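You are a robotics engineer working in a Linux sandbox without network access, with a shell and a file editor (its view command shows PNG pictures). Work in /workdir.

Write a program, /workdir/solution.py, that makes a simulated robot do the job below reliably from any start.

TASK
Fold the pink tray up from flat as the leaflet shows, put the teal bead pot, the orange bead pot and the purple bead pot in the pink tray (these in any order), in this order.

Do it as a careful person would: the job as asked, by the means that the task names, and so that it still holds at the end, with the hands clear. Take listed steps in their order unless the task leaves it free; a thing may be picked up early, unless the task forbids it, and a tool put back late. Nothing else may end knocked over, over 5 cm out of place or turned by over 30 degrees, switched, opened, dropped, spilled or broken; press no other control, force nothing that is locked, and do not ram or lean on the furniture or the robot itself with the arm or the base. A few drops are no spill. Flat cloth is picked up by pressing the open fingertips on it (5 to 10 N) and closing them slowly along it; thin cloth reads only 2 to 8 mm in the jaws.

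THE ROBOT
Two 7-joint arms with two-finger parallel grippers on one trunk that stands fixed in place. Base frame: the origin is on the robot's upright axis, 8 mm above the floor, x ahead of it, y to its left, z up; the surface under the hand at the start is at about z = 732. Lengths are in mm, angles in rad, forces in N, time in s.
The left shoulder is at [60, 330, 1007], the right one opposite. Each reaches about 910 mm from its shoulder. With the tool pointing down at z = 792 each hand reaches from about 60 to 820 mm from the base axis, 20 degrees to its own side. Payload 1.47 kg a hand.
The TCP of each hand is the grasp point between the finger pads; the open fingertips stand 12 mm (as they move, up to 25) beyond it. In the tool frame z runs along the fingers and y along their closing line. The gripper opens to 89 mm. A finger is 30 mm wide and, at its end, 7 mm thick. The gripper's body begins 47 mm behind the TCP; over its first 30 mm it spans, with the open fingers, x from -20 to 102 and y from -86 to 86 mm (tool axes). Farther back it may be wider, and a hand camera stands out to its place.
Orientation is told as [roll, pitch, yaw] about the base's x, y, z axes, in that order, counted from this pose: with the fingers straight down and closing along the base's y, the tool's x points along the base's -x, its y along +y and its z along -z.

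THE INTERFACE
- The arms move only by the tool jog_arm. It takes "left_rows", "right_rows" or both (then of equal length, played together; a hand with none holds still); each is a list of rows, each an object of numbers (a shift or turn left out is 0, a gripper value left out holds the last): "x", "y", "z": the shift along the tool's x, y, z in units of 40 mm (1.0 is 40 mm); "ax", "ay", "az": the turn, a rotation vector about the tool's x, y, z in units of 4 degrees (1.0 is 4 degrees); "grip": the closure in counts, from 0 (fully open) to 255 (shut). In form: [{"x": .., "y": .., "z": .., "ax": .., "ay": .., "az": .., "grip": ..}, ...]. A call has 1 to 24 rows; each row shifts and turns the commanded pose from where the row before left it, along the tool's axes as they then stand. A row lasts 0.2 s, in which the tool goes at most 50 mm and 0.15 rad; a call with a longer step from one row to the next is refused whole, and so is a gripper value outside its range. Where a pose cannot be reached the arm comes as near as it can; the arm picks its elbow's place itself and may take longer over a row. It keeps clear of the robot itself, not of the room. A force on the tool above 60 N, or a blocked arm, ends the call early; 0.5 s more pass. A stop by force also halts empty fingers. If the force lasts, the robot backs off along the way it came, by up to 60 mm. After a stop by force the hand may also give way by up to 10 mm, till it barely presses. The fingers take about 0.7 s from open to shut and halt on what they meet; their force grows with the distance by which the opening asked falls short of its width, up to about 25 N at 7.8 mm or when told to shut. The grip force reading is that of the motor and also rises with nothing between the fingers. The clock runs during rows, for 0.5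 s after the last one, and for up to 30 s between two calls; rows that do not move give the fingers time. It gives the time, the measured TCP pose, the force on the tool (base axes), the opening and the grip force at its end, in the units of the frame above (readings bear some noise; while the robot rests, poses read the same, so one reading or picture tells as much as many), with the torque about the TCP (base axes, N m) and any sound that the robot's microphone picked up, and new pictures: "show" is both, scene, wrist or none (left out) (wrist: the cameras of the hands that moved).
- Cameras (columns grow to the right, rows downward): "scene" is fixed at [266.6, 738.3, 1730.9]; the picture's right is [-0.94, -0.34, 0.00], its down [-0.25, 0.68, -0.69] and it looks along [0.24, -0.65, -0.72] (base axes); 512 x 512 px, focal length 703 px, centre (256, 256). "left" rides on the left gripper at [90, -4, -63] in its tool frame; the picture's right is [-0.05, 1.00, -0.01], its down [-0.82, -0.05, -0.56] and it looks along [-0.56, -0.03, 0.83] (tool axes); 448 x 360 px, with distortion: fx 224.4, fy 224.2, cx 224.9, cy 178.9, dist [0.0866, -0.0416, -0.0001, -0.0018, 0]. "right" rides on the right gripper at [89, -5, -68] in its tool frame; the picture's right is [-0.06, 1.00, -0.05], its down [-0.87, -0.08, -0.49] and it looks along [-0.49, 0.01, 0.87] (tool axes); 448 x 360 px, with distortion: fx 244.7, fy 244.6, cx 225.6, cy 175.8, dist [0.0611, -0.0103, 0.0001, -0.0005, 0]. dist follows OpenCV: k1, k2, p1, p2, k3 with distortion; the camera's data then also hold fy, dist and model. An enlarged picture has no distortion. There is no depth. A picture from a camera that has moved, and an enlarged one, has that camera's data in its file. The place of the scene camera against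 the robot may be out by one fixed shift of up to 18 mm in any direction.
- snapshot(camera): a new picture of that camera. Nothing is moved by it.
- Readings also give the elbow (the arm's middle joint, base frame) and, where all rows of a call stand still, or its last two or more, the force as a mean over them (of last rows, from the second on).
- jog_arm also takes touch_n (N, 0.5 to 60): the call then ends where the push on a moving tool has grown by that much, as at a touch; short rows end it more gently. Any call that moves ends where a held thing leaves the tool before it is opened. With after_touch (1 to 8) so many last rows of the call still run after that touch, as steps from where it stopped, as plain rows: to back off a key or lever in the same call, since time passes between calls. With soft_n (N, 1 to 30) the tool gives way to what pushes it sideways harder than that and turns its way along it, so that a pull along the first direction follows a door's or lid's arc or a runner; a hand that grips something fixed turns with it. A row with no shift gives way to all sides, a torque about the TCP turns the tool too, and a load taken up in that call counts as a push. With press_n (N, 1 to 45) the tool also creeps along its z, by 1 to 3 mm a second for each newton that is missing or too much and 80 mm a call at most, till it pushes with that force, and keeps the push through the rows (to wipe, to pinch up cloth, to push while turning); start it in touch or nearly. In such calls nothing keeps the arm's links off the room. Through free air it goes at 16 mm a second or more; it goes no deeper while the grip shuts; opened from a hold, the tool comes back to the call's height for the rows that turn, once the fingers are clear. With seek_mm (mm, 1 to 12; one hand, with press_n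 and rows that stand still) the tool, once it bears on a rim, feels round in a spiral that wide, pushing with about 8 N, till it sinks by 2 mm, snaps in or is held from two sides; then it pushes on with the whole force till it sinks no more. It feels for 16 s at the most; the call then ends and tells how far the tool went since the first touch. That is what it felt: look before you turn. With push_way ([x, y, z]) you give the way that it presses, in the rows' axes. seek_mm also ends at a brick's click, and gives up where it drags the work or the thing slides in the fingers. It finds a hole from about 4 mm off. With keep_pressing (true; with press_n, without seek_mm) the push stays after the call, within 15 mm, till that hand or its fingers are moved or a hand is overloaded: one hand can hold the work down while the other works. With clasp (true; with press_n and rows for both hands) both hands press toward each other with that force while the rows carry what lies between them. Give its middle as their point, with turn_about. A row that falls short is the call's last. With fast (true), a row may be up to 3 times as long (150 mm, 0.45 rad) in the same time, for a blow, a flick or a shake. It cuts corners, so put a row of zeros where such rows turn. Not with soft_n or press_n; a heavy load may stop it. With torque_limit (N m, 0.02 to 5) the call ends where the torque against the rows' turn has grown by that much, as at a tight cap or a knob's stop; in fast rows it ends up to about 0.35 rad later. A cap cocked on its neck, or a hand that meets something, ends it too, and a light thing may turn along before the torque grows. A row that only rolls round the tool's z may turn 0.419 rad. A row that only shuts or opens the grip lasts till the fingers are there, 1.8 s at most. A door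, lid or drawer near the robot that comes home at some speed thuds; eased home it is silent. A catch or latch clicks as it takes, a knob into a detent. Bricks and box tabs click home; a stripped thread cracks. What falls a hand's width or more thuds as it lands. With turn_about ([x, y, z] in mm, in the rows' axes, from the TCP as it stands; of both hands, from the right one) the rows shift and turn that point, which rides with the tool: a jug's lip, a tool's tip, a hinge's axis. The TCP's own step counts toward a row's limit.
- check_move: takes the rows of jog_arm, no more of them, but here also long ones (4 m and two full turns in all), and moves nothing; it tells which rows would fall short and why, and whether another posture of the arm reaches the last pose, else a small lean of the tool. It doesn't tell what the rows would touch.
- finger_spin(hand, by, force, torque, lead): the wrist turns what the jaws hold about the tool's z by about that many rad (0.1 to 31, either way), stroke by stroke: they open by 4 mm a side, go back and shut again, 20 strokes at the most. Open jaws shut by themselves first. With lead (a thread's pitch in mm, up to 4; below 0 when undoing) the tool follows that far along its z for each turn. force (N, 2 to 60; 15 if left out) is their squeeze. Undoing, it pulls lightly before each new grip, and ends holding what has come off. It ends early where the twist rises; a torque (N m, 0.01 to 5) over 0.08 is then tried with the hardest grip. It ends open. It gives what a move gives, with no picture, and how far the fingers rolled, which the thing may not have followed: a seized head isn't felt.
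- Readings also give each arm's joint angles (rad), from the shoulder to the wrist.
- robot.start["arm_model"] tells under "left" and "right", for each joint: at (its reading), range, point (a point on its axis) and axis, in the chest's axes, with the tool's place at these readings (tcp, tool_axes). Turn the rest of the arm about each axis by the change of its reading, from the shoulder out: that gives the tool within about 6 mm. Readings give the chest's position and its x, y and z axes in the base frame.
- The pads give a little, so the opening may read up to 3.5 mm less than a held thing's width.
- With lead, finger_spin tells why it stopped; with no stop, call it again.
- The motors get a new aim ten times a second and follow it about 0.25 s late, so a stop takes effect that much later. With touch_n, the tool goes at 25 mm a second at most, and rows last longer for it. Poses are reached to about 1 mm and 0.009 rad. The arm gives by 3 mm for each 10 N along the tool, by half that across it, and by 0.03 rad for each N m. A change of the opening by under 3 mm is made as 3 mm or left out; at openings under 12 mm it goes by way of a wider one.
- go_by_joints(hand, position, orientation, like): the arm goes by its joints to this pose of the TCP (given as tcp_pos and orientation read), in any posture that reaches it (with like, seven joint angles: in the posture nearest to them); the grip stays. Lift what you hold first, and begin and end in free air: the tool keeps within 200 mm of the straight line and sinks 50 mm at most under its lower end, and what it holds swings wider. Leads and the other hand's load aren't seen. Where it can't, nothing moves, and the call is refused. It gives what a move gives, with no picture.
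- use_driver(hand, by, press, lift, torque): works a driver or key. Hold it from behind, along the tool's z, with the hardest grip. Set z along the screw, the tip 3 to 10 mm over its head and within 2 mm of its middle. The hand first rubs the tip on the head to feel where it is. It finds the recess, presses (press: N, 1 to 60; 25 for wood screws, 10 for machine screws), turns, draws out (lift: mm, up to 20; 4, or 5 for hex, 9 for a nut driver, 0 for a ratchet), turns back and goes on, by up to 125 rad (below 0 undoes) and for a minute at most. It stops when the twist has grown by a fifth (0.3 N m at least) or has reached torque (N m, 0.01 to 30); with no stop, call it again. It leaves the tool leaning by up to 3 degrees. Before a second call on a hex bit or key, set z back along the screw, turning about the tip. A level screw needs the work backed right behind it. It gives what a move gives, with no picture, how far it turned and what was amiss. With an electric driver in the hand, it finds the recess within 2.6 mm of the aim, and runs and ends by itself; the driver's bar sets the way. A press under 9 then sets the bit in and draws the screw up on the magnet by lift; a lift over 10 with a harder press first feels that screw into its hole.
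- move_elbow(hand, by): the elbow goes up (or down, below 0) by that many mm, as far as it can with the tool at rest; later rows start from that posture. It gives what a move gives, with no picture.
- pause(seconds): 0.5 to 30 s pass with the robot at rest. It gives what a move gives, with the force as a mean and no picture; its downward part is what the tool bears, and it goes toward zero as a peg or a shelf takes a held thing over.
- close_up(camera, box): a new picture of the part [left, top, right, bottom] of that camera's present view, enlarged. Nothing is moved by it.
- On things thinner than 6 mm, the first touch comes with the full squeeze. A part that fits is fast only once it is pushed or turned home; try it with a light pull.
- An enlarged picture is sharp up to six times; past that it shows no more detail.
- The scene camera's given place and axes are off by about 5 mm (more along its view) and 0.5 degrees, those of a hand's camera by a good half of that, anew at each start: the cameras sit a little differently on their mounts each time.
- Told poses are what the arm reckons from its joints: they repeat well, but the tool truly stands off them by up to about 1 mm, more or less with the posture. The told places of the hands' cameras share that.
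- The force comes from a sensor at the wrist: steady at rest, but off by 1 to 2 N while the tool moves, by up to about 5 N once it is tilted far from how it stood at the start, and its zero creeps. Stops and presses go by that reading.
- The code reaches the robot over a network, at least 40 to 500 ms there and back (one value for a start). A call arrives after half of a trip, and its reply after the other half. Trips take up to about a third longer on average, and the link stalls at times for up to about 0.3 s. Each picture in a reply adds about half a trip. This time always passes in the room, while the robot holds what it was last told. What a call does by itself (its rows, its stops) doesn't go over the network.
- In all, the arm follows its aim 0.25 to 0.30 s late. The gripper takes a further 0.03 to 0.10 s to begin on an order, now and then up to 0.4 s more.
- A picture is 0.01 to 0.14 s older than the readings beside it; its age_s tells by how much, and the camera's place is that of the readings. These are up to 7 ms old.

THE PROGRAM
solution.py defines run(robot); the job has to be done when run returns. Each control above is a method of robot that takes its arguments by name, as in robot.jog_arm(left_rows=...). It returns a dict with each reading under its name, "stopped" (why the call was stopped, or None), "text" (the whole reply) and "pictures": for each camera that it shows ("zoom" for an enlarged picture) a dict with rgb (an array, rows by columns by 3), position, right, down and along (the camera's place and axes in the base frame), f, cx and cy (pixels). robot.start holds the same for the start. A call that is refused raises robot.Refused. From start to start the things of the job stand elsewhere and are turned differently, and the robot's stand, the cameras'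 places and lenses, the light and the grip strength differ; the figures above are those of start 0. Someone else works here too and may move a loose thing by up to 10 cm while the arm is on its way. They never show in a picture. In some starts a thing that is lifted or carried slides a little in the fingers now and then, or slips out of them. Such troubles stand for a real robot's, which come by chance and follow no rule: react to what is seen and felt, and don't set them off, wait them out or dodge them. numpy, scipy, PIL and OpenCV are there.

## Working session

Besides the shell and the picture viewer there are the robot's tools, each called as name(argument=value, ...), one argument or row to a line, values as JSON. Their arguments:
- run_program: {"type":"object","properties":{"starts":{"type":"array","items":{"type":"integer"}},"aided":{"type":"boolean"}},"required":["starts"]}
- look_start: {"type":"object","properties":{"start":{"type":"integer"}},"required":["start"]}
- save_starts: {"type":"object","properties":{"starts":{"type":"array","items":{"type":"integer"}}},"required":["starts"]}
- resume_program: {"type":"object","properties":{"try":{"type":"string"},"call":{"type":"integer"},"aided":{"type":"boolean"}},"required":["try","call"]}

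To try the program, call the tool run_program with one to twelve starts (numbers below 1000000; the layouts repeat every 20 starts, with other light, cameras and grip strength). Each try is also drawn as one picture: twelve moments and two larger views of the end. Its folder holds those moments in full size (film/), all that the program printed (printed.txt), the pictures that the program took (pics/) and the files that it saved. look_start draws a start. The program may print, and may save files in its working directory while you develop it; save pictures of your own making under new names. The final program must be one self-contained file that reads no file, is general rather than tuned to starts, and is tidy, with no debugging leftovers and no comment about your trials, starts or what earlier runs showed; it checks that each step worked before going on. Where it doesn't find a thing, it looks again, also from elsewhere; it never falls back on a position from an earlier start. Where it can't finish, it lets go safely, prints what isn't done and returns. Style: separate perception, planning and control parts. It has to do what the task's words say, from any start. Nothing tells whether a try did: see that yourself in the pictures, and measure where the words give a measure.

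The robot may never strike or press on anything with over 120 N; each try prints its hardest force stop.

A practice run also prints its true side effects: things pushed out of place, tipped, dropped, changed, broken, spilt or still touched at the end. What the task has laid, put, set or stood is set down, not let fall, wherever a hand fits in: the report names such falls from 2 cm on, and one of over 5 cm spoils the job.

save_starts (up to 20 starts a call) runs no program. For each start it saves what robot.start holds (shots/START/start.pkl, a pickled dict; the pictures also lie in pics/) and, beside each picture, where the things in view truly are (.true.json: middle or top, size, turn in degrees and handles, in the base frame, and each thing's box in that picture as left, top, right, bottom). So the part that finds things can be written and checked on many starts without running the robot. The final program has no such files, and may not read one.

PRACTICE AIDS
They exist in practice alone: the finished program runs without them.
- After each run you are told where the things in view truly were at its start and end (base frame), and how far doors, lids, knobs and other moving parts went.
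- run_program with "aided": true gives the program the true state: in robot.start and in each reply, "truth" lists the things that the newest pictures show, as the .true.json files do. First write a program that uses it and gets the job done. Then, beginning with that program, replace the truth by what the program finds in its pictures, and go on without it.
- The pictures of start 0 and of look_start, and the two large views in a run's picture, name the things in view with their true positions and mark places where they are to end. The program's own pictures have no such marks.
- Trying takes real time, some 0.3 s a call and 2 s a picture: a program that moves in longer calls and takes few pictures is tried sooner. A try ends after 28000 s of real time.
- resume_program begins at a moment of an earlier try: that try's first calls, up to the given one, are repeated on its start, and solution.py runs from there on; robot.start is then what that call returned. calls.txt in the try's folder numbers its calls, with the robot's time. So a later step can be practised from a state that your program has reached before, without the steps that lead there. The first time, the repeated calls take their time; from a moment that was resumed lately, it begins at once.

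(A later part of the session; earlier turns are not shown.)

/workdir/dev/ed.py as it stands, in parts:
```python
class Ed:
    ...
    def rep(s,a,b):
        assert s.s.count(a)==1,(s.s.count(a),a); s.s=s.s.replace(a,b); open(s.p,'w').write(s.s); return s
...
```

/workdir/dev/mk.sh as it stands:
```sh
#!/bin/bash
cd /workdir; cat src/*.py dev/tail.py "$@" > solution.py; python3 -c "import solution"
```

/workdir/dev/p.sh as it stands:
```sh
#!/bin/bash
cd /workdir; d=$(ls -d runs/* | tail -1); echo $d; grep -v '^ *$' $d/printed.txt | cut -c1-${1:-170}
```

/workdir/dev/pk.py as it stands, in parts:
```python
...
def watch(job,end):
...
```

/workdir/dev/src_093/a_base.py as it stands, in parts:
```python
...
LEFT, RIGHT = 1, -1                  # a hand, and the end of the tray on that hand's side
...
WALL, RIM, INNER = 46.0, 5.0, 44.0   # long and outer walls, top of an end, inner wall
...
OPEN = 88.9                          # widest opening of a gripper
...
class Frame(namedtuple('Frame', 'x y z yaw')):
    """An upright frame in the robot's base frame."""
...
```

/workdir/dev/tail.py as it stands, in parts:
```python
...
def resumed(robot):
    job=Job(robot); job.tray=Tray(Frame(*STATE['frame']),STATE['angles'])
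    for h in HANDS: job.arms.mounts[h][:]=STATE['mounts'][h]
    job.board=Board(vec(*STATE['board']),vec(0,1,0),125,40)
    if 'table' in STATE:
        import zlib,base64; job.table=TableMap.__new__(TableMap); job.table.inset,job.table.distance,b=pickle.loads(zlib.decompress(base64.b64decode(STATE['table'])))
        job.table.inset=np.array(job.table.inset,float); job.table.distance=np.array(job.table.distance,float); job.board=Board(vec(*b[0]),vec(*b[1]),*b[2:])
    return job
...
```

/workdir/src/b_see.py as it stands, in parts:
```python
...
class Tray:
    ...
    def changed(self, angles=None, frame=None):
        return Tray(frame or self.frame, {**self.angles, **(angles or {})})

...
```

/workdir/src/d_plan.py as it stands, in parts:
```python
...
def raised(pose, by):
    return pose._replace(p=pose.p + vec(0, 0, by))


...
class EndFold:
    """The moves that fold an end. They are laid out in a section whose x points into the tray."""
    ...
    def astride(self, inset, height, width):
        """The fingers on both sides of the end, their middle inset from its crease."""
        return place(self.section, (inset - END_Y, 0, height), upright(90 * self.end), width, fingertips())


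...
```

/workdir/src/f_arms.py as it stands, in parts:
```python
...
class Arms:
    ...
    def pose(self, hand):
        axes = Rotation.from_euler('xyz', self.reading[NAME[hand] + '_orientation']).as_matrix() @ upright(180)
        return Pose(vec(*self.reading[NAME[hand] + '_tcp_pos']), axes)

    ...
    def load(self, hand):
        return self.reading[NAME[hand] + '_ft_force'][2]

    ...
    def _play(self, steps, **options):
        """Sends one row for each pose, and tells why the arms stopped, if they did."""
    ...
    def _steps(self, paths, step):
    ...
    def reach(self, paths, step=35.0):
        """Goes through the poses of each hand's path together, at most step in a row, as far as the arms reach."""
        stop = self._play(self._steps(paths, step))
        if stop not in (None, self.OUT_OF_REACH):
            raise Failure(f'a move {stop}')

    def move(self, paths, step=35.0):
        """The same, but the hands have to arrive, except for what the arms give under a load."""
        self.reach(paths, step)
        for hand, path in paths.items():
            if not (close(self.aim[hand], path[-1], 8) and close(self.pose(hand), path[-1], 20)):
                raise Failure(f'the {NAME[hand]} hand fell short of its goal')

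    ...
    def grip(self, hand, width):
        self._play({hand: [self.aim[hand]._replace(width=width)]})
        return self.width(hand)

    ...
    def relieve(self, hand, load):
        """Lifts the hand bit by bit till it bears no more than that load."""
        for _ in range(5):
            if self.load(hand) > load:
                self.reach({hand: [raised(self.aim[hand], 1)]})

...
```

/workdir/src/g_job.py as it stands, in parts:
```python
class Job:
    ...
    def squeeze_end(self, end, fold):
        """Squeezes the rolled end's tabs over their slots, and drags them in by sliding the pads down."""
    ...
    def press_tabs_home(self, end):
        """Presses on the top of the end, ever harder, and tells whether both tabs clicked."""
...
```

```bash
cd /workdir && cat dev/tail.py dev/pk.py dev/st1031.py dev/x21.py dev/ed.py
```

```text
import pickle,traceback,functools
np.set_printoptions(precision=1,suppress=True,linewidth=200)
MODEL={'left': {'at': [0.85539, -0.22218, -0.3721, 2.06438, -0.08343, 1.28578, -2.62532], 'range': [[-3.05433, 3.05433], [-2.02458, 2.05949], [-3.05433, 3.05433], [-0.05236, 3.15905], [-3.05433, 3.05433], [-1.65806, 3.10669], [-3.05433, 3.05433]], 'point': [[60.0, 330.0, 0.0], [60.0, 330.0, 0.0], [17.7, 378.7, 285.8], [63.3, 355.2, 296.6], [371.4, 188.2, 274.3], [371.4, 188.2, 274.3], [437.5, 150.8, 177.3]], 'axis': [[0.0, 0.0, -1.0], [0.7549, 0.6559, 0.0], [0.1445, -0.1663, -0.9754], [0.4706, 0.8787, -0.0801], [-0.835, 0.4729, 0.2813], [0.4928, 0.8702, -0.0001], [0.0002, 0.0, 1.0]], 'slides': [False, False, False, False, False, False, False], 'tcp': [437.5, 150.8, 27.5], 'tool_axes': [[-1.0, -0.0009, 0.0002], [-0.0009, 1.0, 0.0], [-0.0002, 0.0, -1.0]]}, 'right': {'at': [-1.29818, -0.23719, 1.11945, 2.11848, 0.23527, 1.13883, 2.851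], 'range': [[-3.05433, 3.05433], [-2.02458, 2.05949], [-3.05433, 3.05433], [-0.05236, 3.15905], [-3.05433, 3.05433], [-1.65806, 3.10669], [-3.05433, 3.05433]], 'point': [[60.0, -330.0, 0.0], [60.0, -330.0, 0.0], [41.5, -263.7, 284.8], [93.0, -272.4, 290.2], [426.4, -353.0, 215.3], [426.4, -353.0, 215.3], [499.3, -374.7, 118.3]], 'axis': [[0.0, 0.0, 1.0], [0.963, 0.2693, 0.0], [-0.0633, 0.2262, 0.972], [0.1845, 0.9598, -0.2114], [0.8703, -0.2595, -0.4186], [0.2858, 0.9583, 0.0002], [0.0002, 0.0002, -1.0]], 'slides': [False, False, False, False, False, False, False], 'tcp': [499.3, -374.7, -31.5], 'tool_axes': [[-1.0, -0.0008, -0.0002], [-0.0008, 1.0, 0.0002], [0.0002, 0.0002, -1.0]]}}
class Spy:
    def __init__(s,robot): s.r=robot; s.start={'arm_model':MODEL,**robot.start}; s.Refused=robot.Refused; s.n=0; s.ey=(0,0); s.T={}; s.pots=[]; s.log=[]
    def __getattr__(s,k):
        def call(**kw):
            r=getattr(s.r,k)(**kw); s.n+=1; s.last=r
            if k=='snapshot':
                for t in r.get('truth') or []: t['n']=s.n; s.T[t['name']]=t
                s.full=[t for t in r.get('truth') or [] if t['name']=='bead pot']
                s.pots=[t['centre'][:2]+[t['foot_top_z'][1]] for t in r.get('truth') or [] if t['name']=='bead pot']
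            if r.get('stopped') and 'as much as was asked' not in r['stopped']: print('  STOP',s.n,r['stopped'][:200])
            for l in r['text'].split('\n'):
                if re.search('sound|heard|click|thud|leant|out of reach|struck|knock',l): print('  SOUND',s.n,l[:90])
            if 'right_joint angles' in r:
                q=r['right_joint angles']; X=ArmModel(s.start,RIGHT).forward(np.array(q))[2][1,3]; m=round(min(r['right_elbow'][1]-110*X-45*np.sqrt(max(1-X*X,0)),-385+293*np.sin(q[1])*np.sin(q[0])))
                if k!='snapshot': s.log.append(('q',s.n,k,m,q,r['left_joint angles'],kw.get('hand'),kw.get('like'),r['right_tcp_pos']))
                if s.n>3: s.ey=min(s.ey,(m,s.n))
            return r
        return call
    def state(s,tray):
        t=s.T.get('pink tray')
        if not t: return ''
        F=Frame(*t['centre'][:2],tray.frame.z,t['yaw']%180-90); flip=-1 if abs(wrap(t['yaw']+90))>90 else 1
        out=[]
        for k,v in s.T.items():
            if 'now' in v and v['n']>=s.n-1 and abs(v['now'])>1.5:
                e='RL'[(1 if 'left' in k else -1)*flip>0] if 'left' in k or 'right' in k else ''
                w='nf'[(1 if 'back' in k else -1)*flip>0] if 'back' in k or 'front' in k else ''
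                out.append(('e' if 'ear' in k else 'o' if 'outer' in k else 'i' if 'inner' in k else 't' if 'top' in k else 'w')+w+e+'%.0f'%v['now'])
        return f"err{(np.array(tray.frame)-F)[[0,1,3]]} "+' '.join(sorted(out))
def short(tray):
    nm=lambda k:'p' if k=='page' else k[0][0]+('nf'[k[1]>0] if k[0] in('wall','ear') else '')+('RL'[k[-1]>0] if k[0]!='wall' else '')
    return lambda cr:' '.join(nm(k)+'%.0f'%tray[k] for k in cr)
_track=track_tray
def track_tray(tray,views,creases=()):
    r=_track(tray,views,creases); SPY.log.append(('track',SPY.n,tuple(tray.frame),tray.angles,[(v.picture,v.mount.copy()) for v in views],list(creases),dict(SPY.T)))
    print('  ',SPY.n,'see', 'NONE' if r is None else f"{np.array(r.frame)[[0,1,3]]} {r.agreement(views):.2f} {short(r)(creases)} | {SPY.state(r)}")
    return r
_lid=find_lid
def find_lid(colour,views,*a):
    r=_lid(colour,views,*a); SPY.log.append(('lid',SPY.n,colour,a,[(v.picture,v.mount.copy()) for v in views],SPY.pots))
    e=min((r-p for p in SPY.pots),key=np.linalg.norm) if r is not None and SPY.pots else ''
    print('  ',SPY.n,'lid',colour,r,e); return r
_pot=find_pot
LABEL=[None]
def find_pot(colour,views,table,board,*a):
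    r=_pot(colour,views,table,board,*a); SPY.log.append(('pot',SPY.n,colour,a,[(v.picture,v.mount.copy()) for v in views],SPY.full,LABEL[0],table.inset))
    t=min(SPY.full,key=lambda t:np.linalg.norm((r.middle if r else a[0])-t['centre'])) if SPY.full else None
    print('  ',SPY.n,'pot',colour,r and (str(r.middle),round(r.axis[2]),round(bearing_of(r.axis))),t and (t['centre'],t['foot_top_z'],t['yaw']),LABEL[0]); return r
_board=find_board
def find_board(*a):
    r=_board(*a); t=SPY.T.get('pot board'); print('  ',SPY.n,'board',r and (r.middle[:2],r.axis[:2],round(r.half_length),round(r.half_width)),t and t['centre']); return r
def traced(cls,name,res=False):
    f=getattr(cls,name)
    def g(self,*a,**k):
        if not res: print(SPY.n,name,*[x for x in a if isinstance(x,(int,str))])
        r=f(self,*a,**k)
        if res and (name!='grip' or a[1]==0): print("  ",SPY.n,name,getattr(a[0],"end",a[0]),np.round(r*1,1),SPY.state(self.tray) if name=="roll_end" else "")
        return r
    setattr(cls,name,g)
for n in "survey slide_blank turn_page crease_wall take_wall fold_ears raise_end square_walls free_blank close_end pack_pots pick_pot set_pot_down stand_pot shift_pot".split():
    if hasattr(Job,n): traced(Job,n)
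traced(Job,"roll_end",True); traced(Job,"press_tabs_home",True); traced(Job,'feel_level',True); traced(Arms,'grip',True)
_run=globals().get('run')
def run(robot):
    global SPY
    SPY=Spy(robot)
    try:
        if 'main' in globals(): main(SPY)
        elif _run: _run(SPY)
        else:
            job=Job(SPY)
            for name,step in job.steps(): step()
            print('DONE')
    except Exception as e:
        print('FAILED',SPY.n,repr(e),[f.name for f in traceback.extract_tb(e.__traceback__)][1:])
        for c in ('scene','left','right'): robot.snapshot(camera=c)
        r=robot.pause(seconds=.5); print(*[np.array(r[h+k]) for h in ('left','right') for k in ('_tcp_pos','_joint angles')])
    print('ELBOW',getattr(SPY,'ey',0))
    pickle.dump(SPY.log,open('views.pkl','wb'))
    print(' '*2500)

def resumed(robot):
    job=Job(robot); job.tray=Tray(Frame(*STATE['frame']),STATE['angles'])
    for h in HANDS: job.arms.mounts[h][:]=STATE['mounts'][h]
    job.board=Board(vec(*STATE['board']),vec(0,1,0),125,40)
    if 'table' in STATE:
        import zlib,base64; job.table=TableMap.__new__(TableMap); job.table.inset,job.table.distance,b=pickle.loads(zlib.decompress(base64.b64decode(STATE['table'])))
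        job.table.inset=np.array(job.table.inset,float); job.table.distance=np.array(job.table.distance,float); job.board=Board(vec(*b[0]),vec(*b[1]),*b[2:])
    return job
def peek(job,tag='',cam='scene',h=None):
    SPY.snapshot(camera=cam); a=job.arms
    print('  ',SPY.n,tag,SPY.state(job.tray),*([] if h is None else ['F',np.array(a.reading[NAME[h]+'_ft_force']),'e',a.pose(h).p-a.aim[h].p,'w',a.width(h)]))
def peeking(job):
    mv=job.arms.move
    def move(paths,**k):
        mv(paths,**k); h=list(paths)[-1]
        if 'step' in k:
            SPY.snapshot(camera=NAME[h]); a=job.arms; other='LR'[h>0]
            print('     ',SPY.n,' '.join(x for x in SPY.state(job.tray).split(' ') if other not in x),'F',np.array(a.reading[NAME[h]+'_ft_force']))
    job.arms.move=move
def fine(job,end):
    SPY.snapshot(camera=NAME[end]); T=SPY.T; t=T.get('pink tray'); flip=-1 if abs(wrap(t['yaw']+90))>90 else 1
    side='left' if end*flip>0 else 'right'; g=lambda k:('%.1f'%T[k]['now'] if k in T and T[k]['n']==SPY.n else '-')
    a=job.arms; tip=job.tray.frame.from_base(a.pose(end).p+a.pose(end).R@fingertips())
    return 'o t i '+' '.join(g(f'pink tray {side} {k}') for k in ('outer wall','wall top','inner wall'))+' w '+g('pink tray front wall')+' '+g('pink tray back wall')+f" c{job.tray.frame.from_base(t['centre'])[:2]} tip{tip} wd{a.width(end)} g{a.reading[NAME[end]+'_finger_force']} F{np.array(a.reading[NAME[end]+'_ft_force'])}"
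def watch(job,end):
    pl=job.arms._play
    def play(steps,**k):
        r=pl(steps,**k)
        if any(steps.values()):
            who=[f.name for f in traceback.extract_stack() if hasattr(Job,f.name)][-1:]
            print('   ',SPY.n,*who,fine(job,end))
        return r
    job.arms._play=play
def quiet(job,peek_at=()):
    pl=job.arms._play; a=job.arms
    def play(steps,**k):
        r=pl(steps,**k)
        if any(steps.values()):
            who=[f.name for f in traceback.extract_stack() if hasattr(Job,f.name)][-1:]
            print('   ',SPY.n,*who,*[f"{NAME[h][0]}{'*'*(h in steps)} z{a.pose(h).p[2]:.1f} e{a.pose(h).p-a.aim[h].p} F{a.reading[NAME[h]+'_ft_force'][2]} w{a.width(h)}" for h in (LEFT,RIGHT)],fine(job,RIGHT).split(' tip')[0] if who and who[0] in peek_at else '')
        return r
    job.arms._play=play
STATE={'frame': [414.40497829170846, 210.33630495813404, 733.0000458922326, 0.3283568867709641], 'angles': {'page': 0.0, ('wall', 1): 87.18661169416605, ('wall', -1): 88.29875074307957, ('ear', -1, 1): 85.28870762703218, ('ear', 1, 1): 80.10423922370417, ('ear', -1, -1): 81.84166323282602, ('ear', 1, -1): 86.65372284759631, ('outer', -1): 21.003322176013732, ('outer', 1): 40.04618505463816, ('roll', -1): 0.0}, 'mounts': {-1: [1.8827736945478077, 2.031357062493101, -2.7831995100880342, -0.0713155546261342, -0.33026075433788254, -0.025986746987087018], 1: [0.3295211448727912, -0.647570283052314, 1.914748338324046, -0.3681454868678445, 0.3242635041680141, -0.024393090273386098]}, 'board': [453.0, -138.0, 738.0]}
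def main(robot):
    job=resumed(robot); a=job.arms; end=RIGHT
    job.tray=job.tray.changed(frame=Frame(413,211,733,0.8)); fold=EndFold(job.tray.frame,end)
    a.aim[end]=fold.astride(5.7,15.4,18)
    for k in range(6):
        print('L',a.pose(LEFT).p,a.reading['left_ft_force'],a.width(LEFT),fine(job,end).split(' tip')[0])
        if a.load(LEFT)<3.5: break
        a.reach({LEFT:[raised(a.aim[LEFT],1)]})
    watch(job,end); job.squeeze_end(end,fold); a.grip(end,OPEN)
class Ed:
    def __init__(s,n):
        import glob; s.p=glob.glob(f'/workdir/src/{n}_*.py')[0]; s.s=open(s.p).read()
    def rep(s,a,b):
        assert s.s.count(a)==1,(s.s.count(a),a); s.s=s.s.replace(a,b); open(s.p,'w').write(s.s); return s
    def between(s,a,b,new):
        assert s.s.count(a)==1,(s.s.count(a),a); i=s.s.index(a); j=s.s.index(b,i) if b else len(s.s); s.s=s.s[:i]+new+s.s[j:]; open(s.p,'w').write(s.s); return s
```

```bash
cd /workdir && diff dev/src_093/g_job.py src/g_job.py; diff dev/src_093/f_arms.py src/f_arms.py | head -80; ls runs | tail -16
```

```text
75c75
<         for _ in range(3):
---
>         for _ in range(4):
80,82c80,82
<             first, last = (track_tray(self.tray, pair) for pair in (views[:2], views[-2:]))
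<             self.tray = last or self.tray
<             if first and last and first.frame.gap(last.frame) < 12:
---
>             self.tray = track_tray(self.tray, views[-2:]) or self.tray
>             blank = calibrate(self.tray, views, list(self.arms.mounts.values()))
>             if blank:
86c86
<         self.tray = fit_tray(self.tray, views, mounts=list(self.arms.mounts.values()))
---
>         self.tray = blank
309c309
<             firm = bear_down(self.tray.frame, self.arms.aim[LEFT])
---
>             light, firm = self.arms.load(LEFT), bear_down(self.tray.frame, self.arms.aim[LEFT])
312a313
>             self.arms.relieve(LEFT, light)
327c328
<         """Squeezes the rolled end at its foot, which brings its tabs over their slots."""
---
>         """Squeezes the rolled end's tabs over their slots, and drags them in by sliding the pads down."""
329c330
<         for _ in range(3):
---
>         for width in (3.5, 0, 0):
331,333c332,334
<             self.arms.move({end: [fold.astride(7, 5, 18)]}, step=3)
<             self.arms.move({end: [fold.astride(inset, 5, 0) for inset in (6, 4.5, 3, 3)]})
<             if self.arms.grip(end, 0) < 7.5:
---
>             self.arms.move({end: [fold.astride(7, 8, 18)]}, step=3)
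>             self.arms.move({end: [fold.astride(inset, 8, width) for inset in (6, 4.5, 3, 3)]})
>             if self.arms.grip(end, width) < 7.5:
335c336
<         self.arms.move({end: [fold.astride(3, 0, 0)]}, step=2)      # so the opening pads drag the tabs down
---
>         self.arms.move({end: [fold.astride(3, -2, width)]}, step=2)
16a17
>         self.pressing = set()        # the hands that were left pressing down
24a26,28
>     def load(self, hand):
>         return self.reading[NAME[hand] + '_ft_force'][2]
> 
44a49,58
>     def _jog(self, steps, **options):
>         rows = {NAME[hand] + '_rows': self._rows(hand, poses) for hand, poses in steps.items()}
>         self._note(self.robot.jog_arm(**rows, **options))
> 
>     def _restore(self, hand):
>         """Gives a resting hand its aim back, which a stop of the other hand has cancelled too."""
>         aim, self.aim[hand] = self.aim[hand], self.pose(hand)
>         self._jog({hand: [aim._replace(width=None)]})
>         self.aim[hand] = aim
> 
47a62
>         self.pressing -= set(steps)
49,50c64
<             rows = {NAME[hand] + '_rows': self._rows(hand, poses[:24]) for hand, poses in steps.items()}
<             self._note(self.robot.jog_arm(**rows, **options))
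---
>             self._jog({hand: poses[:24] for hand, poses in steps.items()}, **options)
60a75,76
>                 for hand in set(HANDS) - set(steps) - self.pressing:
>                     self._restore(hand)
122a139,145
>         self.pressing.add(hand)
> 
>     def relieve(self, hand, load):
>         """Lifts the hand bit by bit till it bears no more than that load."""
>         for _ in range(5):
>             if self.load(hand) > load:
>                 self.reach({hand: [raised(self.aim[hand], 1)]})
094_start1157
094_start1178
094_start1199
095_start1031
095_start1136
096_start1031
097_start1031
098_start1031
099_start1031
100_start1031
101_start1136
102_start1136
103_start1136
104_start1031
105_start1031
106_start1031
```

```bash
cd /workdir && for r in 098 104 105 106; do d=$(ls -d runs/${r}_*); echo == $d; grep -v '^ *$' $d/printed.txt | cut -c1-170 | head -45; done
```

```text
== runs/098_start1031
o t i 88.8 91.9 67.9 w 91.7 90.8 c[0. 0.] tip[  0.5 -89.5  17.5] wd18.9 F[-0.4  0.9  0.5] [-0.4, -0.5, 11.1]
    2 o t i 89.0 94.0 70.3 w 91.7 90.8 c[0. 0.] tip[  1.3 -89.4   9.2] wd18.9 F[0.1 1.8 2.5]
    4 o t i 89.8 73.2 107.2 w 91.8 91.1 c[0. 0.] tip[  1.3 -93.    9.4] wd6.5 F[2.  2.2 2.3]
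    6 o t i 89.8 73.3 107.1 w 91.8 91.2 c[0. 0.] tip[  1.3 -93.    9.4] wd6.5 F[-2.6 -2.  14.8]
    8 o t i 89.8 73.7 106.7 w 91.8 91.2 c[0. 0.] tip[  1.3 -93.    9.4] wd6.5 F[-6.3 -6.5 24.2]
    10 o t i 90.0 76.2 104.2 w 91.7 91.2 c[0. 0.] tip[  1.4 -92.9   9.2] wd6.5 F[-8.3 -9.3 31.1]
    12 o t i 90.0 87.2 93.5 w 91.7 91.2 c[0. 0.] tip[  1.6 -92.8   8.1] wd6.5 F[-10.6 -12.6  37.2]
  SOUND 14 heard: click, click
    14 o t i 89.9 89.1 91.5 w 91.7 91.2 c[0. 0.] tip[  3.6 -92.6   0.8] wd6.5 F[ -8.7 -13.3  40.7]
    16 o t i 89.7 89.3 91.3 w 91.7 91.2 c[0. 0.] tip[  3.7 -89.7  -1.3] wd20.4 F[-5.6 -6.3 36. ]
    18 o t i 89.5 89.3 91.3 w 91.7 91.3 c[0. 0.] tip[  3.8 -90.8  -0.2] wd88.7 F[ 0.1 -0.4  0.3]
[-0.1, 0.6, 10.8]
ELBOW (-270, 4)
== runs/104_start1031
0 close_end -1
    1 travel l z792.6 e[0.1 0.  0. ] F6.8 w81.6 r* z916.4 e[-0.6 -0.4  0.9] F0.3 w88.7 
   2 see [412.7 209.9   0.9] 1.00 oR21 | err[-0.3 -1.1 -0.1] efL87 efR75 enL82 enR76 oL37 oR21 wf86 wn87
    3 travel l z792.6 e[0.1 0.  0. ] F7.0 w81.6 r* z916.4 e[-0.1  0.1  0. ] F0.5 w88.7 
    5 travel l z792.6 e[0.1 0.  0. ] F6.8 w81.6 r* z835.1 e[-0.5 -0.1 -0.7] F0.6 w0.0 
    7 roll_end l z792.0 e[-0.7 -0.1 -0.6] F6.3 w81.6 r* z819.2 e[ 0.4 -0.4  1.5] F0.4 w0.0 
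    8 bend_rim l* z788.6 e[-0.1  0.6  3.5] F16.1 w84.0 r z819.4 e[ 0.4 -0.6  1.7] F0.3 w0.0 
    9 bend_rim l z788.4 e[0.2 0.4 3.3] F15.1 w84.0 r* z808.2 e[0.6 0.5 3.2] F4.0 w19.6 
  STOP 10 stopped in row 6 (left hand): the held thing left the tool; the commanded pose is now the measured one
    11 bend_rim l* z793.6 e[ 0.2 -0.7  1. ] F2.7 w80.8 r z809.0 e[0.7 0.4 4. ] F3.3 w19.6 
    12 bend_rim l z793.5 e[ 0.  -0.5  0.9] F3.2 w81.3 r* z811.9 e[-0.1  0.4  2.9] F0.6 w20.1 
    13 roll_down l z793.5 e[-0.3 -0.8  0.9] F3.6 w80.8 r* z775.7 e[0.7 2.2 5.1] F3.4 w15.1 o t i 89.0 100.3 61.9 w 86.0 86.1 c[0.3 0.1]
    15 squeeze_end l z793.4 e[-0.3 -0.7  0.8] F3.1 w81.3 r* z775.7 e[1.1 0.9 6. ] F6.4 w13.9 o t i 89.0 94.4 69.9 w 85.9 86.0 c[0.3 0.1]
    17 squeeze_end l z793.6 e[-0.2 -0.6  1. ] F3.2 w81.3 r* z776.1 e[1.1 0.7 6.4] F1.1 w17.7 o t i 88.8 92.6 68.3 w 85.9 85.8 c[0.3 0.1]
    19 squeeze_end l z793.6 e[-0.2 -0.4  1. ] F3.5 w81.3 r* z768.8 e[1.2 0.4 3.1] F1.2 w17.7 o t i 89.0 97.0 65.4 w 85.7 85.5 c[0.3 0.1]
    21 squeeze_end l z793.8 e[ 0.3 -0.2  1.2] F4.7 w81.3 r* z769.0 e[ 0.8 -0.1  3.3] F2.7 w6.5 o t i 89.6 75.3 105.1 w 84.9 83.7 c[0.3 0.1]
    23 squeeze_end l z793.8 e[ 0.3 -0.2  1.2] F4.9 w81.3 r* z769.0 e[ 0.8 -0.1  3.3] F2.9 w6.5 o t i 89.6 75.4 104.9 w 84.9 83.7 c[0.3 0.1]
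    25 squeeze_end l z793.8 e[ 0.1 -0.2  1.2] F4.4 w81.3 r* z767.1 e[ 1.2  0.2 11.4] F15.9 w6.5 o t i 89.8 87.3 93.3 w 84.9 84.2 c[0.3 0.1]
  SOUND 27 heard: click, click
    27 squeeze_end l z793.5 e[ 0.3 -0.1  0.9] F4.1 w81.3 r* z766.6 e[ 1.7  0.5 10.9] F0.6 w17.7 o t i 89.4 87.9 92.7 w 85.6 84.8 c[0.3 0.1]
    29 roll_end l z793.5 e[ 0.2 -0.1  0.9] F4.0 w81.3 r* z766.5 e[ 1.4  0.2 10.8] F0.6 w88.7 
    30 roll_end l z793.4 e[ 0.2 -0.1  0.8] F3.9 w81.3 r* z835.2 e[-0.1  0.3  2.5] F0.5 w0.0 
   31 roll_end -1 0.0 err[-0.3 -0.1 -0.1] efL76 efR90 enL77 enR90 iR93 oL27 oR89 tR88 wf85 wn86
    32 feel_level l z793.5 e[ 0.2 -0.1  0.9] F3.9 w81.3 r* z816.6 e[0.9 0.4 2.9] F0.4 w0.0 
    33 feel_level l z793.5 e[-0.3  0.1  0.9] F1.8 w80.8 r* z804.4 e[0. 0. 0.] F0.9 w0.0 
   33 feel_level -1 9.3 
    34 press_tabs_home l z793.7 e[0.1 0.1 1.1] F1.2 w80.8 r* z804.0 e[ 0.1  1.3 -0.4] F5.5 w0.0 
    35 press_tabs_home l z793.7 e[0.2 0.1 1.1] F1.4 w80.8 r* z825.5 e[ 0.1 -1.6 -2.5] F0.6 w0.0 
   35 press_tabs_home -1 1 
ELBOW (-406, 4)
== runs/105_start1031
    1 squeeze_end o t i 89.6 82.0 87.3 w 91.7 90.8 c[0. 0.] tip[  1.  -90.3  17.1] wd12.1 g28.2 F[-4.6 -3.3 10.6]
    3 squeeze_end o t i 88.5 77.4 84.4 w 91.8 90.8 c[0. 0.] tip[  0.7 -90.3  17.5] wd18.9 g0.2 F[0.1 1.3 1.4]
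    5 squeeze_end o t i 88.7 78.5 87.2 w 91.8 90.8 c[0. 0.] tip[  0.8 -89.6   7.4] wd18.9 g0.4 F[-0.1  0.5  1. ]
    7 squeeze_end o t i 89.7 74.0 106.4 w 91.8 91.1 c[0. 0.] tip[  0.6 -93.    7.1] wd6.5 g9.2 F[-0.1  2.7  0.5]
    9 squeeze_end o t i 89.7 74.0 106.4 w 91.8 91.1 c[0. 0.] tip[  0.6 -93.    7.1] wd6.5 g9.5 F[0.  2.6 0.8]
    11 squeeze_end o t i 89.7 74.9 105.5 w 91.8 91.1 c[0. 0.] tip[  1.3 -93.1   5. ] wd6.5 g9.4 F[-4.2 -2.7 12.9]
    13 squeeze_end o t i 89.5 75.0 103.8 w 91.8 91.1 c[0. 0.] tip[  1.3 -93.3   4.7] wd17.7 g0.0 F[0.5 0.4 0.5]
    15 o t i 89.5 75.1 103.8 w 91.8 91.2 c[0. 0.] tip[  1.2 -93.4   4.9] wd88.4 g0.0 F[0.4 0.4 0.8]
ELBOW (-269, 7)
== runs/106_start1031
L [416.9 306.6 792.3] [-0.4, -0.5, 11.1] 79.2 o t i 88.8 91.9 67.9 w - 90.8 c[0. 0.]
L [417.1 306.5 792.4] [-0.4, 0.1, 10.8] 79.2 o t i 88.8 91.9 67.3 w - 90.8 c[0. 0.]
L [417.1 306.5 792.6] [-0.2, -0.1, 9.0] 78.9 o t i 88.8 91.9 67.2 w - 90.8 c[0. 0.]
L [416.5 306.4 792.8] [0.7, -0.1, 6.3] 78.0 o t i 88.8 91.9 67.2 w - 90.8 c[0. 0.]
L [416.  306.4 793. ] [1.1, -0.2, 4.8] 78.0 o t i 88.8 91.9 67.2 w - 90.8 c[0. 0.]
  STOP 10 stopped in row 1 (left hand): the held thing left the tool; the commanded pose is now the measured one
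L [416.3 306.3 796.9] [-0.1, 0.2, -0.2] 80.8 o t i 89.0 94.5 63.3 w - 85.0 c[-0. -3.]
    14 squeeze_end o t i 90.0 73.0 107.3 w 83.6 - c[1. 3.] tip[  1.2 -89.6  15.1] wd6.5 g14.9 F[ 0.1 -0.9  4.3]
    16 squeeze_end o t i 88.6 71.4 88.2 w 82.8 - c[ 1. -2.] tip[  1.  -89.6  15. ] wd18.9 g0.8 F[0.1 0.2 0.3]
    18 squeeze_end o t i 88.7 73.3 89.8 w 82.9 - c[ 1. -1.] tip[ -0.  -88.7   8.4] wd18.4 g0.6 F[ 0.6 -0.2  1.4]
    20 squeeze_end o t i 89.7 73.2 107.1 w 83.2 - c[1. 1.] tip[  0.1 -92.6   7.9] wd6.5 g10.2 F[0.7 0.3 0.2]
    22 squeeze_end o t i 89.7 73.2 107.1 w 83.3 - c[ 1. -0.] tip[  0.1 -92.7   7.9] wd6.5 g10.4 F[ 0.4 -0.1 -0.1]
    24 squeeze_end o t i 89.7 76.8 103.6 w 83.6 - c[2. 2.] tip[  0.9 -91.5   7.3] wd6.5 g9.9 F[-3.3 -3.9 14. ]
    26 squeeze_end o t i 89.5 78.2 100.7 w 83.6 - c[2. 1.] tip[  0.9 -91.6   7.1] wd17.7 g0.1 F[0.4 0.2 0.3]
    28 o t i 89.5 78.2 100.7 w 83.6 - c[2. 1.] tip[  0.9 -91.6   7.1] wd88.4 g0.1 F[0.4 0.2 0.2]
ELBOW (-271, 4)
```

```bash
cd /workdir/dev && python3 - <<'P'
from ed import Ed
Ed('f').rep('''    def ease_off(self, hand):
''','''    def sink(self, hand, depth):
        """Pushes down bit by bit till the hand has sunk by depth, and then takes most of the push off."""
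        goal = self.pose(hand).p[2] - depth
        for _ in range(10):
            stop = self._play(self._steps({hand: [raised(self.aim[hand], -3)]}, 1.5))
            if stop or self.pose(hand).p[2] < goal or self.load(hand) > 40:
                break
        lag = self.pose(hand).p[2] - self.aim[hand].p[2]
        self.reach({hand: [raised(self.aim[hand], max(lag - 8, 0))]}, step=4)

    def ease_off(self, hand):
''')
Ed('g').rep('''    def squeeze_end(self, end, fold):
''','''    def squeeze_end(self, end, fold, hard):
''').rep("for width in (3.5, 0, 0):","for width in (0 if hard else 2.5, 0, 0):").rep('''        self.arms.move({end: [fold.astride(3, -2, width)]}, step=2)
''','''        self.arms.sink(end, 2)
''').rep("self.squeeze_end(end, fold)","self.squeeze_end(end, fold, hard=sprung)")
P
cat > x22.py <<'P'
def main(robot):
    job=resumed(robot); a=job.arms; end=RIGHT
    job.tray=job.tray.changed(frame=Frame(413,211,733,0.8)); fold=EndFold(job.tray.frame,end)
    a.aim[end]=fold.astride(5.7,15.4,18)
    watch(job,end); job.squeeze_end(end,fold,False); print(a.pose(end).p-a.aim[end].p); a.grip(end,OPEN)
P
cd .. && dev/mk.sh dev/st1031.py dev/pk.py dev/x22.py
```

```text
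(no output)
```

resume_program(
  try="094_start1031",
  call=239,
  aided=true,
)

```text
start 1031: the program ran to its end; ended at 443 s after 24 calls; force stops 0; side effects: gift tray left front ear is still touched; gift tray left back ear is still touched; picture: runs/107_start1031/film.png
truly, at the start (base frame, mm): pink tray middle [445.0, 198.0, 733.0], turned -85.0 degrees; bead pot middle [393.0, -86.0, 763.0], turned -40.0 degrees; pink tray inside top [449.0, 198.0, 734.0], turned -85.0 degrees; bead pot middle [446.0, -138.0, 763.0], turned 85.0 degrees; bead pot middle [517.0, -174.0, 763.0], turned 85.0 degrees; pot board middle [453.0, -138.0, 738.0], turned -127.0 degrees; pink tray left outer wall middle [435.0, 316.0, 733.0], turned to 0.0 degrees (shut 90.0, open 0.0); pink tray back wall middle [527.0, 205.0, 733.0], turned to -0.0 degrees (shut 90.0, open 0.0); pink tray left back ear middle [514.0, 323.0, 733.0], turned to 0.0 degrees (shut 90.0, open 0.0); pink tray left wall top middle [433.0, 342.0, 733.0], turned to -0.0 degrees (shut 90.0, open 0.0); pink tray left inner wall middle [430.0, 366.0, 733.0], turned to -0.0 degrees (shut 90.0, open 0.0); pink tray front wall middle [364.0, 191.0, 733.0], turned to -0.0 degrees (shut 90.0, open 0.0); pink tray left front ear middle [355.0, 309.0, 733.0], turned to -0.0 degrees (shut 90.0, open 0.0); gift tray leaflet middle [719.0, 204.0, 864.0], turned -82.0 degrees; bottle of distilled water middle [572.0, -363.0, 827.0], turned 2.0 degrees; pink tray right inner wall middle [460.0, 29.0, 733.0], turned to -0.0 degrees (shut 90.0, open 0.0)
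truly, at the end (base frame, mm): pink tray middle [413.0, 211.0, 733.0], turned -89.0 degrees; pink tray inside top [417.0, 211.0, 734.0], turned -89.0 degrees; pink tray right inner wall middle [414.0, 120.0, 757.0], turned to 99.2 degrees (shut 90.0, open 0.0); pink tray right outer wall middle [414.0, 115.0, 756.0], turned to 89.5 degrees (shut 90.0, open 0.0); pink tray right wall top middle [414.0, 118.0, 779.0], turned to 79.8 degrees (shut 90.0, open 0.0); pink tray right back ear middle [447.0, 118.0, 754.0], turned to 89.5 degrees (shut 90.0, open 0.0); pink tray left back ear middle [445.0, 306.0, 754.0], turned to 88.0 degrees (shut 90.0, open 0.0); pink tray left outer wall middle [412.0, 326.0, 746.0], turned to 34.3 degrees (shut 90.0, open 0.0); pink tray left wall top middle [412.0, 347.0, 760.0], turned to 1.3 degrees (shut 90.0, open 0.0); pink tray left front ear middle [380.0, 305.0, 753.0], turned to 88.7 degrees (shut 90.0, open 0.0); pink tray left inner wall middle [411.0, 367.0, 775.0], turned to 1.3 degrees (shut 90.0, open 0.0); pink tray back wall middle [471.0, 212.0, 756.0], turned to 91.2 degrees (shut 90.0, open 0.0); pink tray front wall middle [355.0, 211.0, 756.0], turned to 91.7 degrees (shut 90.0, open 0.0); pot board middle [453.0, -138.0, 738.0], turned -127.0 degrees; gift tray leaflet middle [719.0, 204.0, 864.0], turned -82.0 degrees; steel bench block middle [669.0, 587.0, 745.0], turned -91.0 degrees
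truly, parts that move: pink tray left outer wall turns from 90 (shut) to 0 (open) degrees: 0 at the start, 0 to 34.4 on the way, 34.3 at the end; pink tray back wall turns from 90 (shut) to 0 (open) degrees: -0 at the start, -0 to 91.2 on the way, 91.2 at the end; pink tray left back ear turns from 90 (shut) to 0 (open) degrees: 0 at the start, 0 to 88 on the way, 88 at the end; pink tray left wall top turns from 90 (shut) to 0 (open) degrees: -0 at the start, -0 to 1.3 on the way, 1.3 at the end; pink tray left inner wall turns from 90 (shut) to 0 (open) degrees: -0 at the start, -0 to 1.4 on the way, 1.3 at the end; pink tray front wall turns from 90 (shut) to 0 (open) degrees: -0 at the start, -0 to 91.8 on the way, 91.7 at the end; pink tray left front ear turns from 90 (shut) to 0 (open) degrees: -0 at the start, -0 to 88.7 on the way, 88.7 at the end; pink tray right inner wall turns from 90 (shut) to 0 (open) degrees: -0 at the start, -0 to 106.9 on the way, 99.2 at the end
```

```bash
cd /workdir && dev/p.sh
```

```text
runs/107_start1031
    1 squeeze_end o t i 89.6 82.1 87.3 w 91.7 90.8 c[0. 0.] tip[  1.  -90.3  17.1] wd12.1 g28.2 F[-4.6 -3.3 10.6]
    3 squeeze_end o t i 88.5 77.4 84.4 w 91.8 90.8 c[0. 0.] tip[  0.7 -90.3  17.5] wd18.9 g0.2 F[0.1 1.3 1.4]
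    5 squeeze_end o t i 88.7 78.5 87.2 w 91.8 90.8 c[0. 0.] tip[  0.8 -89.6   7.4] wd18.9 g0.4 F[-0.1  0.5  1. ]
    7 squeeze_end o t i 89.7 73.5 106.8 w 91.8 91.1 c[0. 0.] tip[  0.5 -92.9   7.3] wd6.5 g10.9 F[0.7 2.2 0.4]
    9 squeeze_end o t i 89.7 73.5 106.8 w 91.8 91.1 c[0. 0.] tip[  0.5 -92.9   7.1] wd6.5 g11.2 F[0.4 2.7 0.7]
    11 squeeze_end o t i 89.7 73.7 106.7 w 91.8 91.1 c[0. 0.] tip[  0.6 -93.1   6.6] wd6.5 g10.3 F[-1.4  1.7  3.9]
    13 squeeze_end o t i 89.7 73.8 106.5 w 91.8 91.2 c[0. 0.] tip[  0.6 -93.    6.6] wd6.5 g10.9 F[-3.3 -1.3  9.6]
    15 squeeze_end o t i 89.7 74.7 105.7 w 91.8 91.2 c[0. 0.] tip[  0.7 -93.    6.4] wd6.5 g10.0 F[-5.2 -3.5 14.6]
    17 squeeze_end o t i 89.7 77.3 103.1 w 91.7 91.2 c[0. 0.] tip[  1.3 -93.1   4.9] wd6.5 g12.7 F[-4.7 -3.9 16.6]
    19 squeeze_end o t i 89.7 79.0 101.4 w 91.7 91.2 c[0. 0.] tip[  1.3 -93.1   4.8] wd6.5 g13.2 F[-4.5 -3.4 15.5]
    21 squeeze_end o t i 89.5 79.8 99.2 w 91.7 91.2 c[0. 0.] tip[  1.2 -93.3   4.7] wd17.7 g0.1 F[0.4 0.3 0.5]
[ 1.2 -0.3  7.8]
    23 o t i 89.5 79.8 99.2 w 91.7 91.2 c[0. 0.] tip[  1.1 -93.2   5.1] wd88.7 g0.0 F[0.1 0.  0.2]
ELBOW (-269, 7)
```

```bash
cd /workdir && sed -i 's/fold,False)/fold,True)/' dev/x22.py && cat >> dev/x22.py <<'P'
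    a.move({end: [fold.astride(RIM, 75, width) for width in (OPEN, 0, 0, 0)]}, step=20)
    job.press_tabs_home(end)
P
dev/mk.sh dev/st1031.py dev/pk.py dev/x22.py
```

```text
(no output)
```

resume_program(
  try="094_start1031",
  call=239,
  aided=true,
)

```text
start 1031: the program ran to its end; ended at 459 s after 42 calls; force stops 0; side effects: gift tray left front ear is still touched; gift tray left back ear is still touched; picture: runs/108_start1031/film.png
truly, at the start (base frame, mm): pink tray middle [445.0, 198.0, 733.0], turned -85.0 degrees; bead pot middle [393.0, -86.0, 763.0], turned -40.0 degrees; pink tray inside top [449.0, 198.0, 734.0], turned -85.0 degrees; bead pot middle [446.0, -138.0, 763.0], turned 85.0 degrees; bead pot middle [517.0, -174.0, 763.0], turned 85.0 degrees; pot board middle [453.0, -138.0, 738.0], turned -127.0 degrees; pink tray left outer wall middle [435.0, 316.0, 733.0], turned to 0.0 degrees (shut 90.0, open 0.0); pink tray back wall middle [527.0, 205.0, 733.0], turned to -0.0 degrees (shut 90.0, open 0.0); pink tray left back ear middle [514.0, 323.0, 733.0], turned to 0.0 degrees (shut 90.0, open 0.0); pink tray left wall top middle [433.0, 342.0, 733.0], turned to -0.0 degrees (shut 90.0, open 0.0); pink tray left inner wall middle [430.0, 366.0, 733.0], turned to -0.0 degrees (shut 90.0, open 0.0); pink tray front wall middle [364.0, 191.0, 733.0], turned to -0.0 degrees (shut 90.0, open 0.0); pink tray left front ear middle [355.0, 309.0, 733.0], turned to -0.0 degrees (shut 90.0, open 0.0); gift tray leaflet middle [719.0, 204.0, 864.0], turned -82.0 degrees; bottle of distilled water middle [572.0, -363.0, 827.0], turned 2.0 degrees; pink tray right inner wall middle [460.0, 29.0, 733.0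], turned to -0.0 degrees (shut 90.0, open 0.0)
truly, at the end (base frame, mm): pink tray middle [413.0, 212.0, 733.0], turned -89.0 degrees; bead pot middle [393.0, -86.0, 763.0], turned -40.0 degrees; pink tray inside top [417.0, 212.0, 734.0], turned -89.0 degrees; pink tray right wall top middle [415.0, 118.0, 779.0], turned to 88.0 degrees (shut 90.0, open 0.0); pink tray left back ear middle [446.0, 306.0, 754.0], turned to 88.3 degrees (shut 90.0, open 0.0); pink tray left outer wall middle [412.0, 327.0, 746.0], turned to 34.3 degrees (shut 90.0, open 0.0); pink tray left wall top middle [412.0, 348.0, 760.0], turned to 1.3 degrees (shut 90.0, open 0.0); pink tray left front ear middle [380.0, 305.0, 754.0], turned to 88.9 degrees (shut 90.0, open 0.0); pink tray left inner wall middle [411.0, 368.0, 775.0], turned to 1.3 degrees (shut 90.0, open 0.0); pink tray right inner wall middle [415.0, 121.0, 756.0], turned to 91.1 degrees (shut 90.0, open 0.0); pink tray right outer wall middle [415.0, 116.0, 756.0], turned to 89.4 degrees (shut 90.0, open 0.0); pink tray right back ear middle [448.0, 119.0, 754.0], turned to 89.5 degrees (shut 90.0, open 0.0); pink tray back wall middle [472.0, 213.0, 756.0], turned to 89.5 degrees (shut 90.0, open 0.0); pink tray front wall middle [355.0, 211.0, 756.0], turned to 91.0 degrees (shut 90.0, open 0.0); pot board middle [453.0, -138.0, 738.0], turned -127.0 degrees; gift tray leaflet middle [719.0, 204.0, 864.0], turned -82.0 degrees
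truly, parts that move: pink tray left outer wall turns from 90 (shut) to 0 (open) degrees: 0 at the start, 0 to 34.4 on the way, 34.3 at the end; pink tray back wall turns from 90 (shut) to 0 (open) degrees: -0 at the start, -0 to 91.7 on the way, 89.5 at the end; pink tray left back ear turns from 90 (shut) to 0 (open) degrees: 0 at the start, 0 to 88.4 on the way, 88.3 at the end; pink tray left wall top turns from 90 (shut) to 0 (open) degrees: -0 at the start, -0 to 1.3 on the way, 1.3 at the end; pink tray left inner wall turns from 90 (shut) to 0 (open) degrees: -0 at the start, -0 to 1.4 on the way, 1.3 at the end; pink tray front wall turns from 90 (shut) to 0 (open) degrees: -0 at the start, -0 to 91.8 on the way, 91 at the end; pink tray left front ear turns from 90 (shut) to 0 (open) degrees: -0 at the start, -0 to 89 on the way, 88.9 at the end; pink tray right inner wall turns from 90 (shut) to 0 (open) degrees: -0 at the start, -0 to 107.1 on the way, 91.1 at the end
```

```bash
cd /workdir && dev/p.sh
```

```text
runs/108_start1031
    1 squeeze_end o t i 89.6 82.1 87.3 w 91.7 90.8 c[0. 0.] tip[  1.  -90.3  17.1] wd12.1 g28.2 F[-4.6 -3.3 10.6]
    3 squeeze_end o t i 88.5 77.4 84.4 w 91.8 90.8 c[0. 0.] tip[  0.7 -90.3  17.5] wd18.9 g0.2 F[0.1 1.3 1.4]
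    5 squeeze_end o t i 88.7 78.5 87.2 w 91.8 90.8 c[0. 0.] tip[  0.8 -89.6   7.4] wd18.9 g0.4 F[-0.1  0.5  1. ]
    7 squeeze_end o t i 89.7 73.3 107.1 w 91.8 91.4 c[0. 0.] tip[  0.4 -92.8   7.3] wd6.5 g28.1 F[1.4 2.8 0.3]
    9 squeeze_end o t i 89.7 73.3 107.1 w 91.8 91.4 c[0. 0.] tip[  0.4 -92.8   7.3] wd6.5 g28.4 F[1.1 2.7 0.4]
   10 grip -1 6.5 
    11 squeeze_end o t i 89.7 73.5 106.9 w 91.8 91.5 c[0. 0.] tip[  0.7 -92.8   6.7] wd6.5 g27.9 F[-1.   0.3  4.1]
    13 squeeze_end o t i 89.7 73.5 106.9 w 91.8 91.5 c[0. 0.] tip[  0.7 -92.8   6.7] wd6.5 g27.5 F[-3.  -2.2  9. ]
    15 squeeze_end o t i 89.8 73.5 106.8 w 91.8 91.5 c[0. 0.] tip[  0.7 -92.8   6.7] wd6.5 g27.9 F[-5.1 -4.7 14.6]
    17 squeeze_end o t i 89.8 73.6 106.8 w 91.8 91.5 c[0. 0.] tip[  0.7 -92.8   6.7] wd6.5 g28.1 F[-7.1 -7.3 20.2]
    19 squeeze_end o t i 89.8 73.7 106.6 w 91.8 91.5 c[0. 0.] tip[  0.8 -92.7   6.7] wd6.5 g27.8 F[-8.9 -9.7 25.7]
    21 squeeze_end o t i 89.8 74.5 105.9 w 91.8 91.6 c[0. 0.] tip[  0.9 -92.6   6.6] wd6.5 g28.0 F[-10.9 -12.1  31. ]
    23 squeeze_end o t i 90.0 77.1 103.3 w 91.7 91.7 c[0. 1.] tip[  1.1 -92.5   6.4] wd6.5 g28.1 F[-10.7 -13.   35.2]
    25 squeeze_end o t i 90.0 80.7 99.8 w 91.7 91.7 c[0. 1.] tip[  1.6 -92.3   4.4] wd6.5 g27.3 F[-11.3 -14.1  38.2]
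    27 squeeze_end o t i 89.8 82.0 98.6 w 91.7 91.7 c[1. 1.] tip[  1.8 -92.4   4.3] wd6.5 g27.7 F[-3.9 -3.8 15.5]
    29 squeeze_end o t i 89.7 82.1 96.9 w 91.7 91.7 c[0. 1.] tip[  1.9 -92.3   4.1] wd18.4 g0.1 F[ 0.7 -0.1  0.3]
[1.6 0.7 7.7]
    31 o t i 89.6 82.1 96.9 w 91.7 91.7 c[0. 1.] tip[  1.7 -92.4   4.3] wd88.7 g0.1 F[0.4 0.1 0.5]
    33 o t i 89.5 82.1 96.9 w 91.7 91.7 c[0. 1.] tip[  0.7 -92.   74.3] wd0.0 g22.5 F[0.6 0.4 0.6]
    35 feel_level o t i 89.5 82.1 96.9 w 91.7 91.7 c[0. 1.] tip[  0.6 -92.2  54.9] wd0.0 g23.1 F[0.4 0.3 0.2]
    37 feel_level o t i 89.4 83.5 95.6 w 91.0 89.5 c[0. 1.] tip[  0.4 -92.3  46.7] wd0.0 g22.5 F[0.4 0.  0.7]
   38 feel_level -1 9.3 
  SOUND 39 heard: click, click
    39 press_tabs_home o t i 90.6 88.0 91.1 w 91.0 89.5 c[0. 1.] tip[  0.6 -91.   46.2] wd0.0 g22.1 F[-1.9 -1.4  6.7]
    41 press_tabs_home o t i 89.4 88.0 91.1 w 91.0 89.5 c[0. 1.] tip[  0.8 -92.   66.7] wd0.0 g22.6 F[ 0.4  0.4 -0.1]
   42 press_tabs_home -1 1 
ELBOW (-289, 33)
```

```bash
cd /workdir/dev && grep -n "relieve\|sink" ../src/*.py; python3 - <<'P'
from ed import Ed
e=Ed('g')
if 'relieve(LEFT, light)' in e.s: e.rep("self.arms.relieve(LEFT, light)","self.arms.relieve(LEFT, light + 3)")
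P
cd .. && dev/mk.sh && cat dev/sum.sh
```

```text
../src/f_arms.py:141:    def relieve(self, hand, load):
../src/f_arms.py:147:    def sink(self, hand, depth):
../src/g_job.py:313:            self.arms.relieve(LEFT, light)
../src/g_job.py:336:        self.arms.sink(end, 2)
#!/bin/bash
cd /workdir; date; r=${1:-$(ls runs | tail -1 | cut -c1-3)}
for d in runs/${r}_*; do echo "== ${d#runs/} $(grep -E 'STOP|SOUND|Stopped|FAILED|NONE|None|is folded|ELBOW' $d/printed.txt | sed 's/stopped in //; s/; the comm.*//; s/the held thing left the tool/LEFT/; s/heard: //; s/SOUND //; s/^ *//; s/The tray is folded.*/OK/; s/click, click/cc/' | cut -c1-70 | tr '\n' '|') pg$(grep -c turn_page $d/printed.txt) tw$(grep -c take_wall $d/printed.txt) ro$(grep -c roll_end $d/printed.txt) pk$(grep -c pick_pot $d/printed.txt)"; done
```

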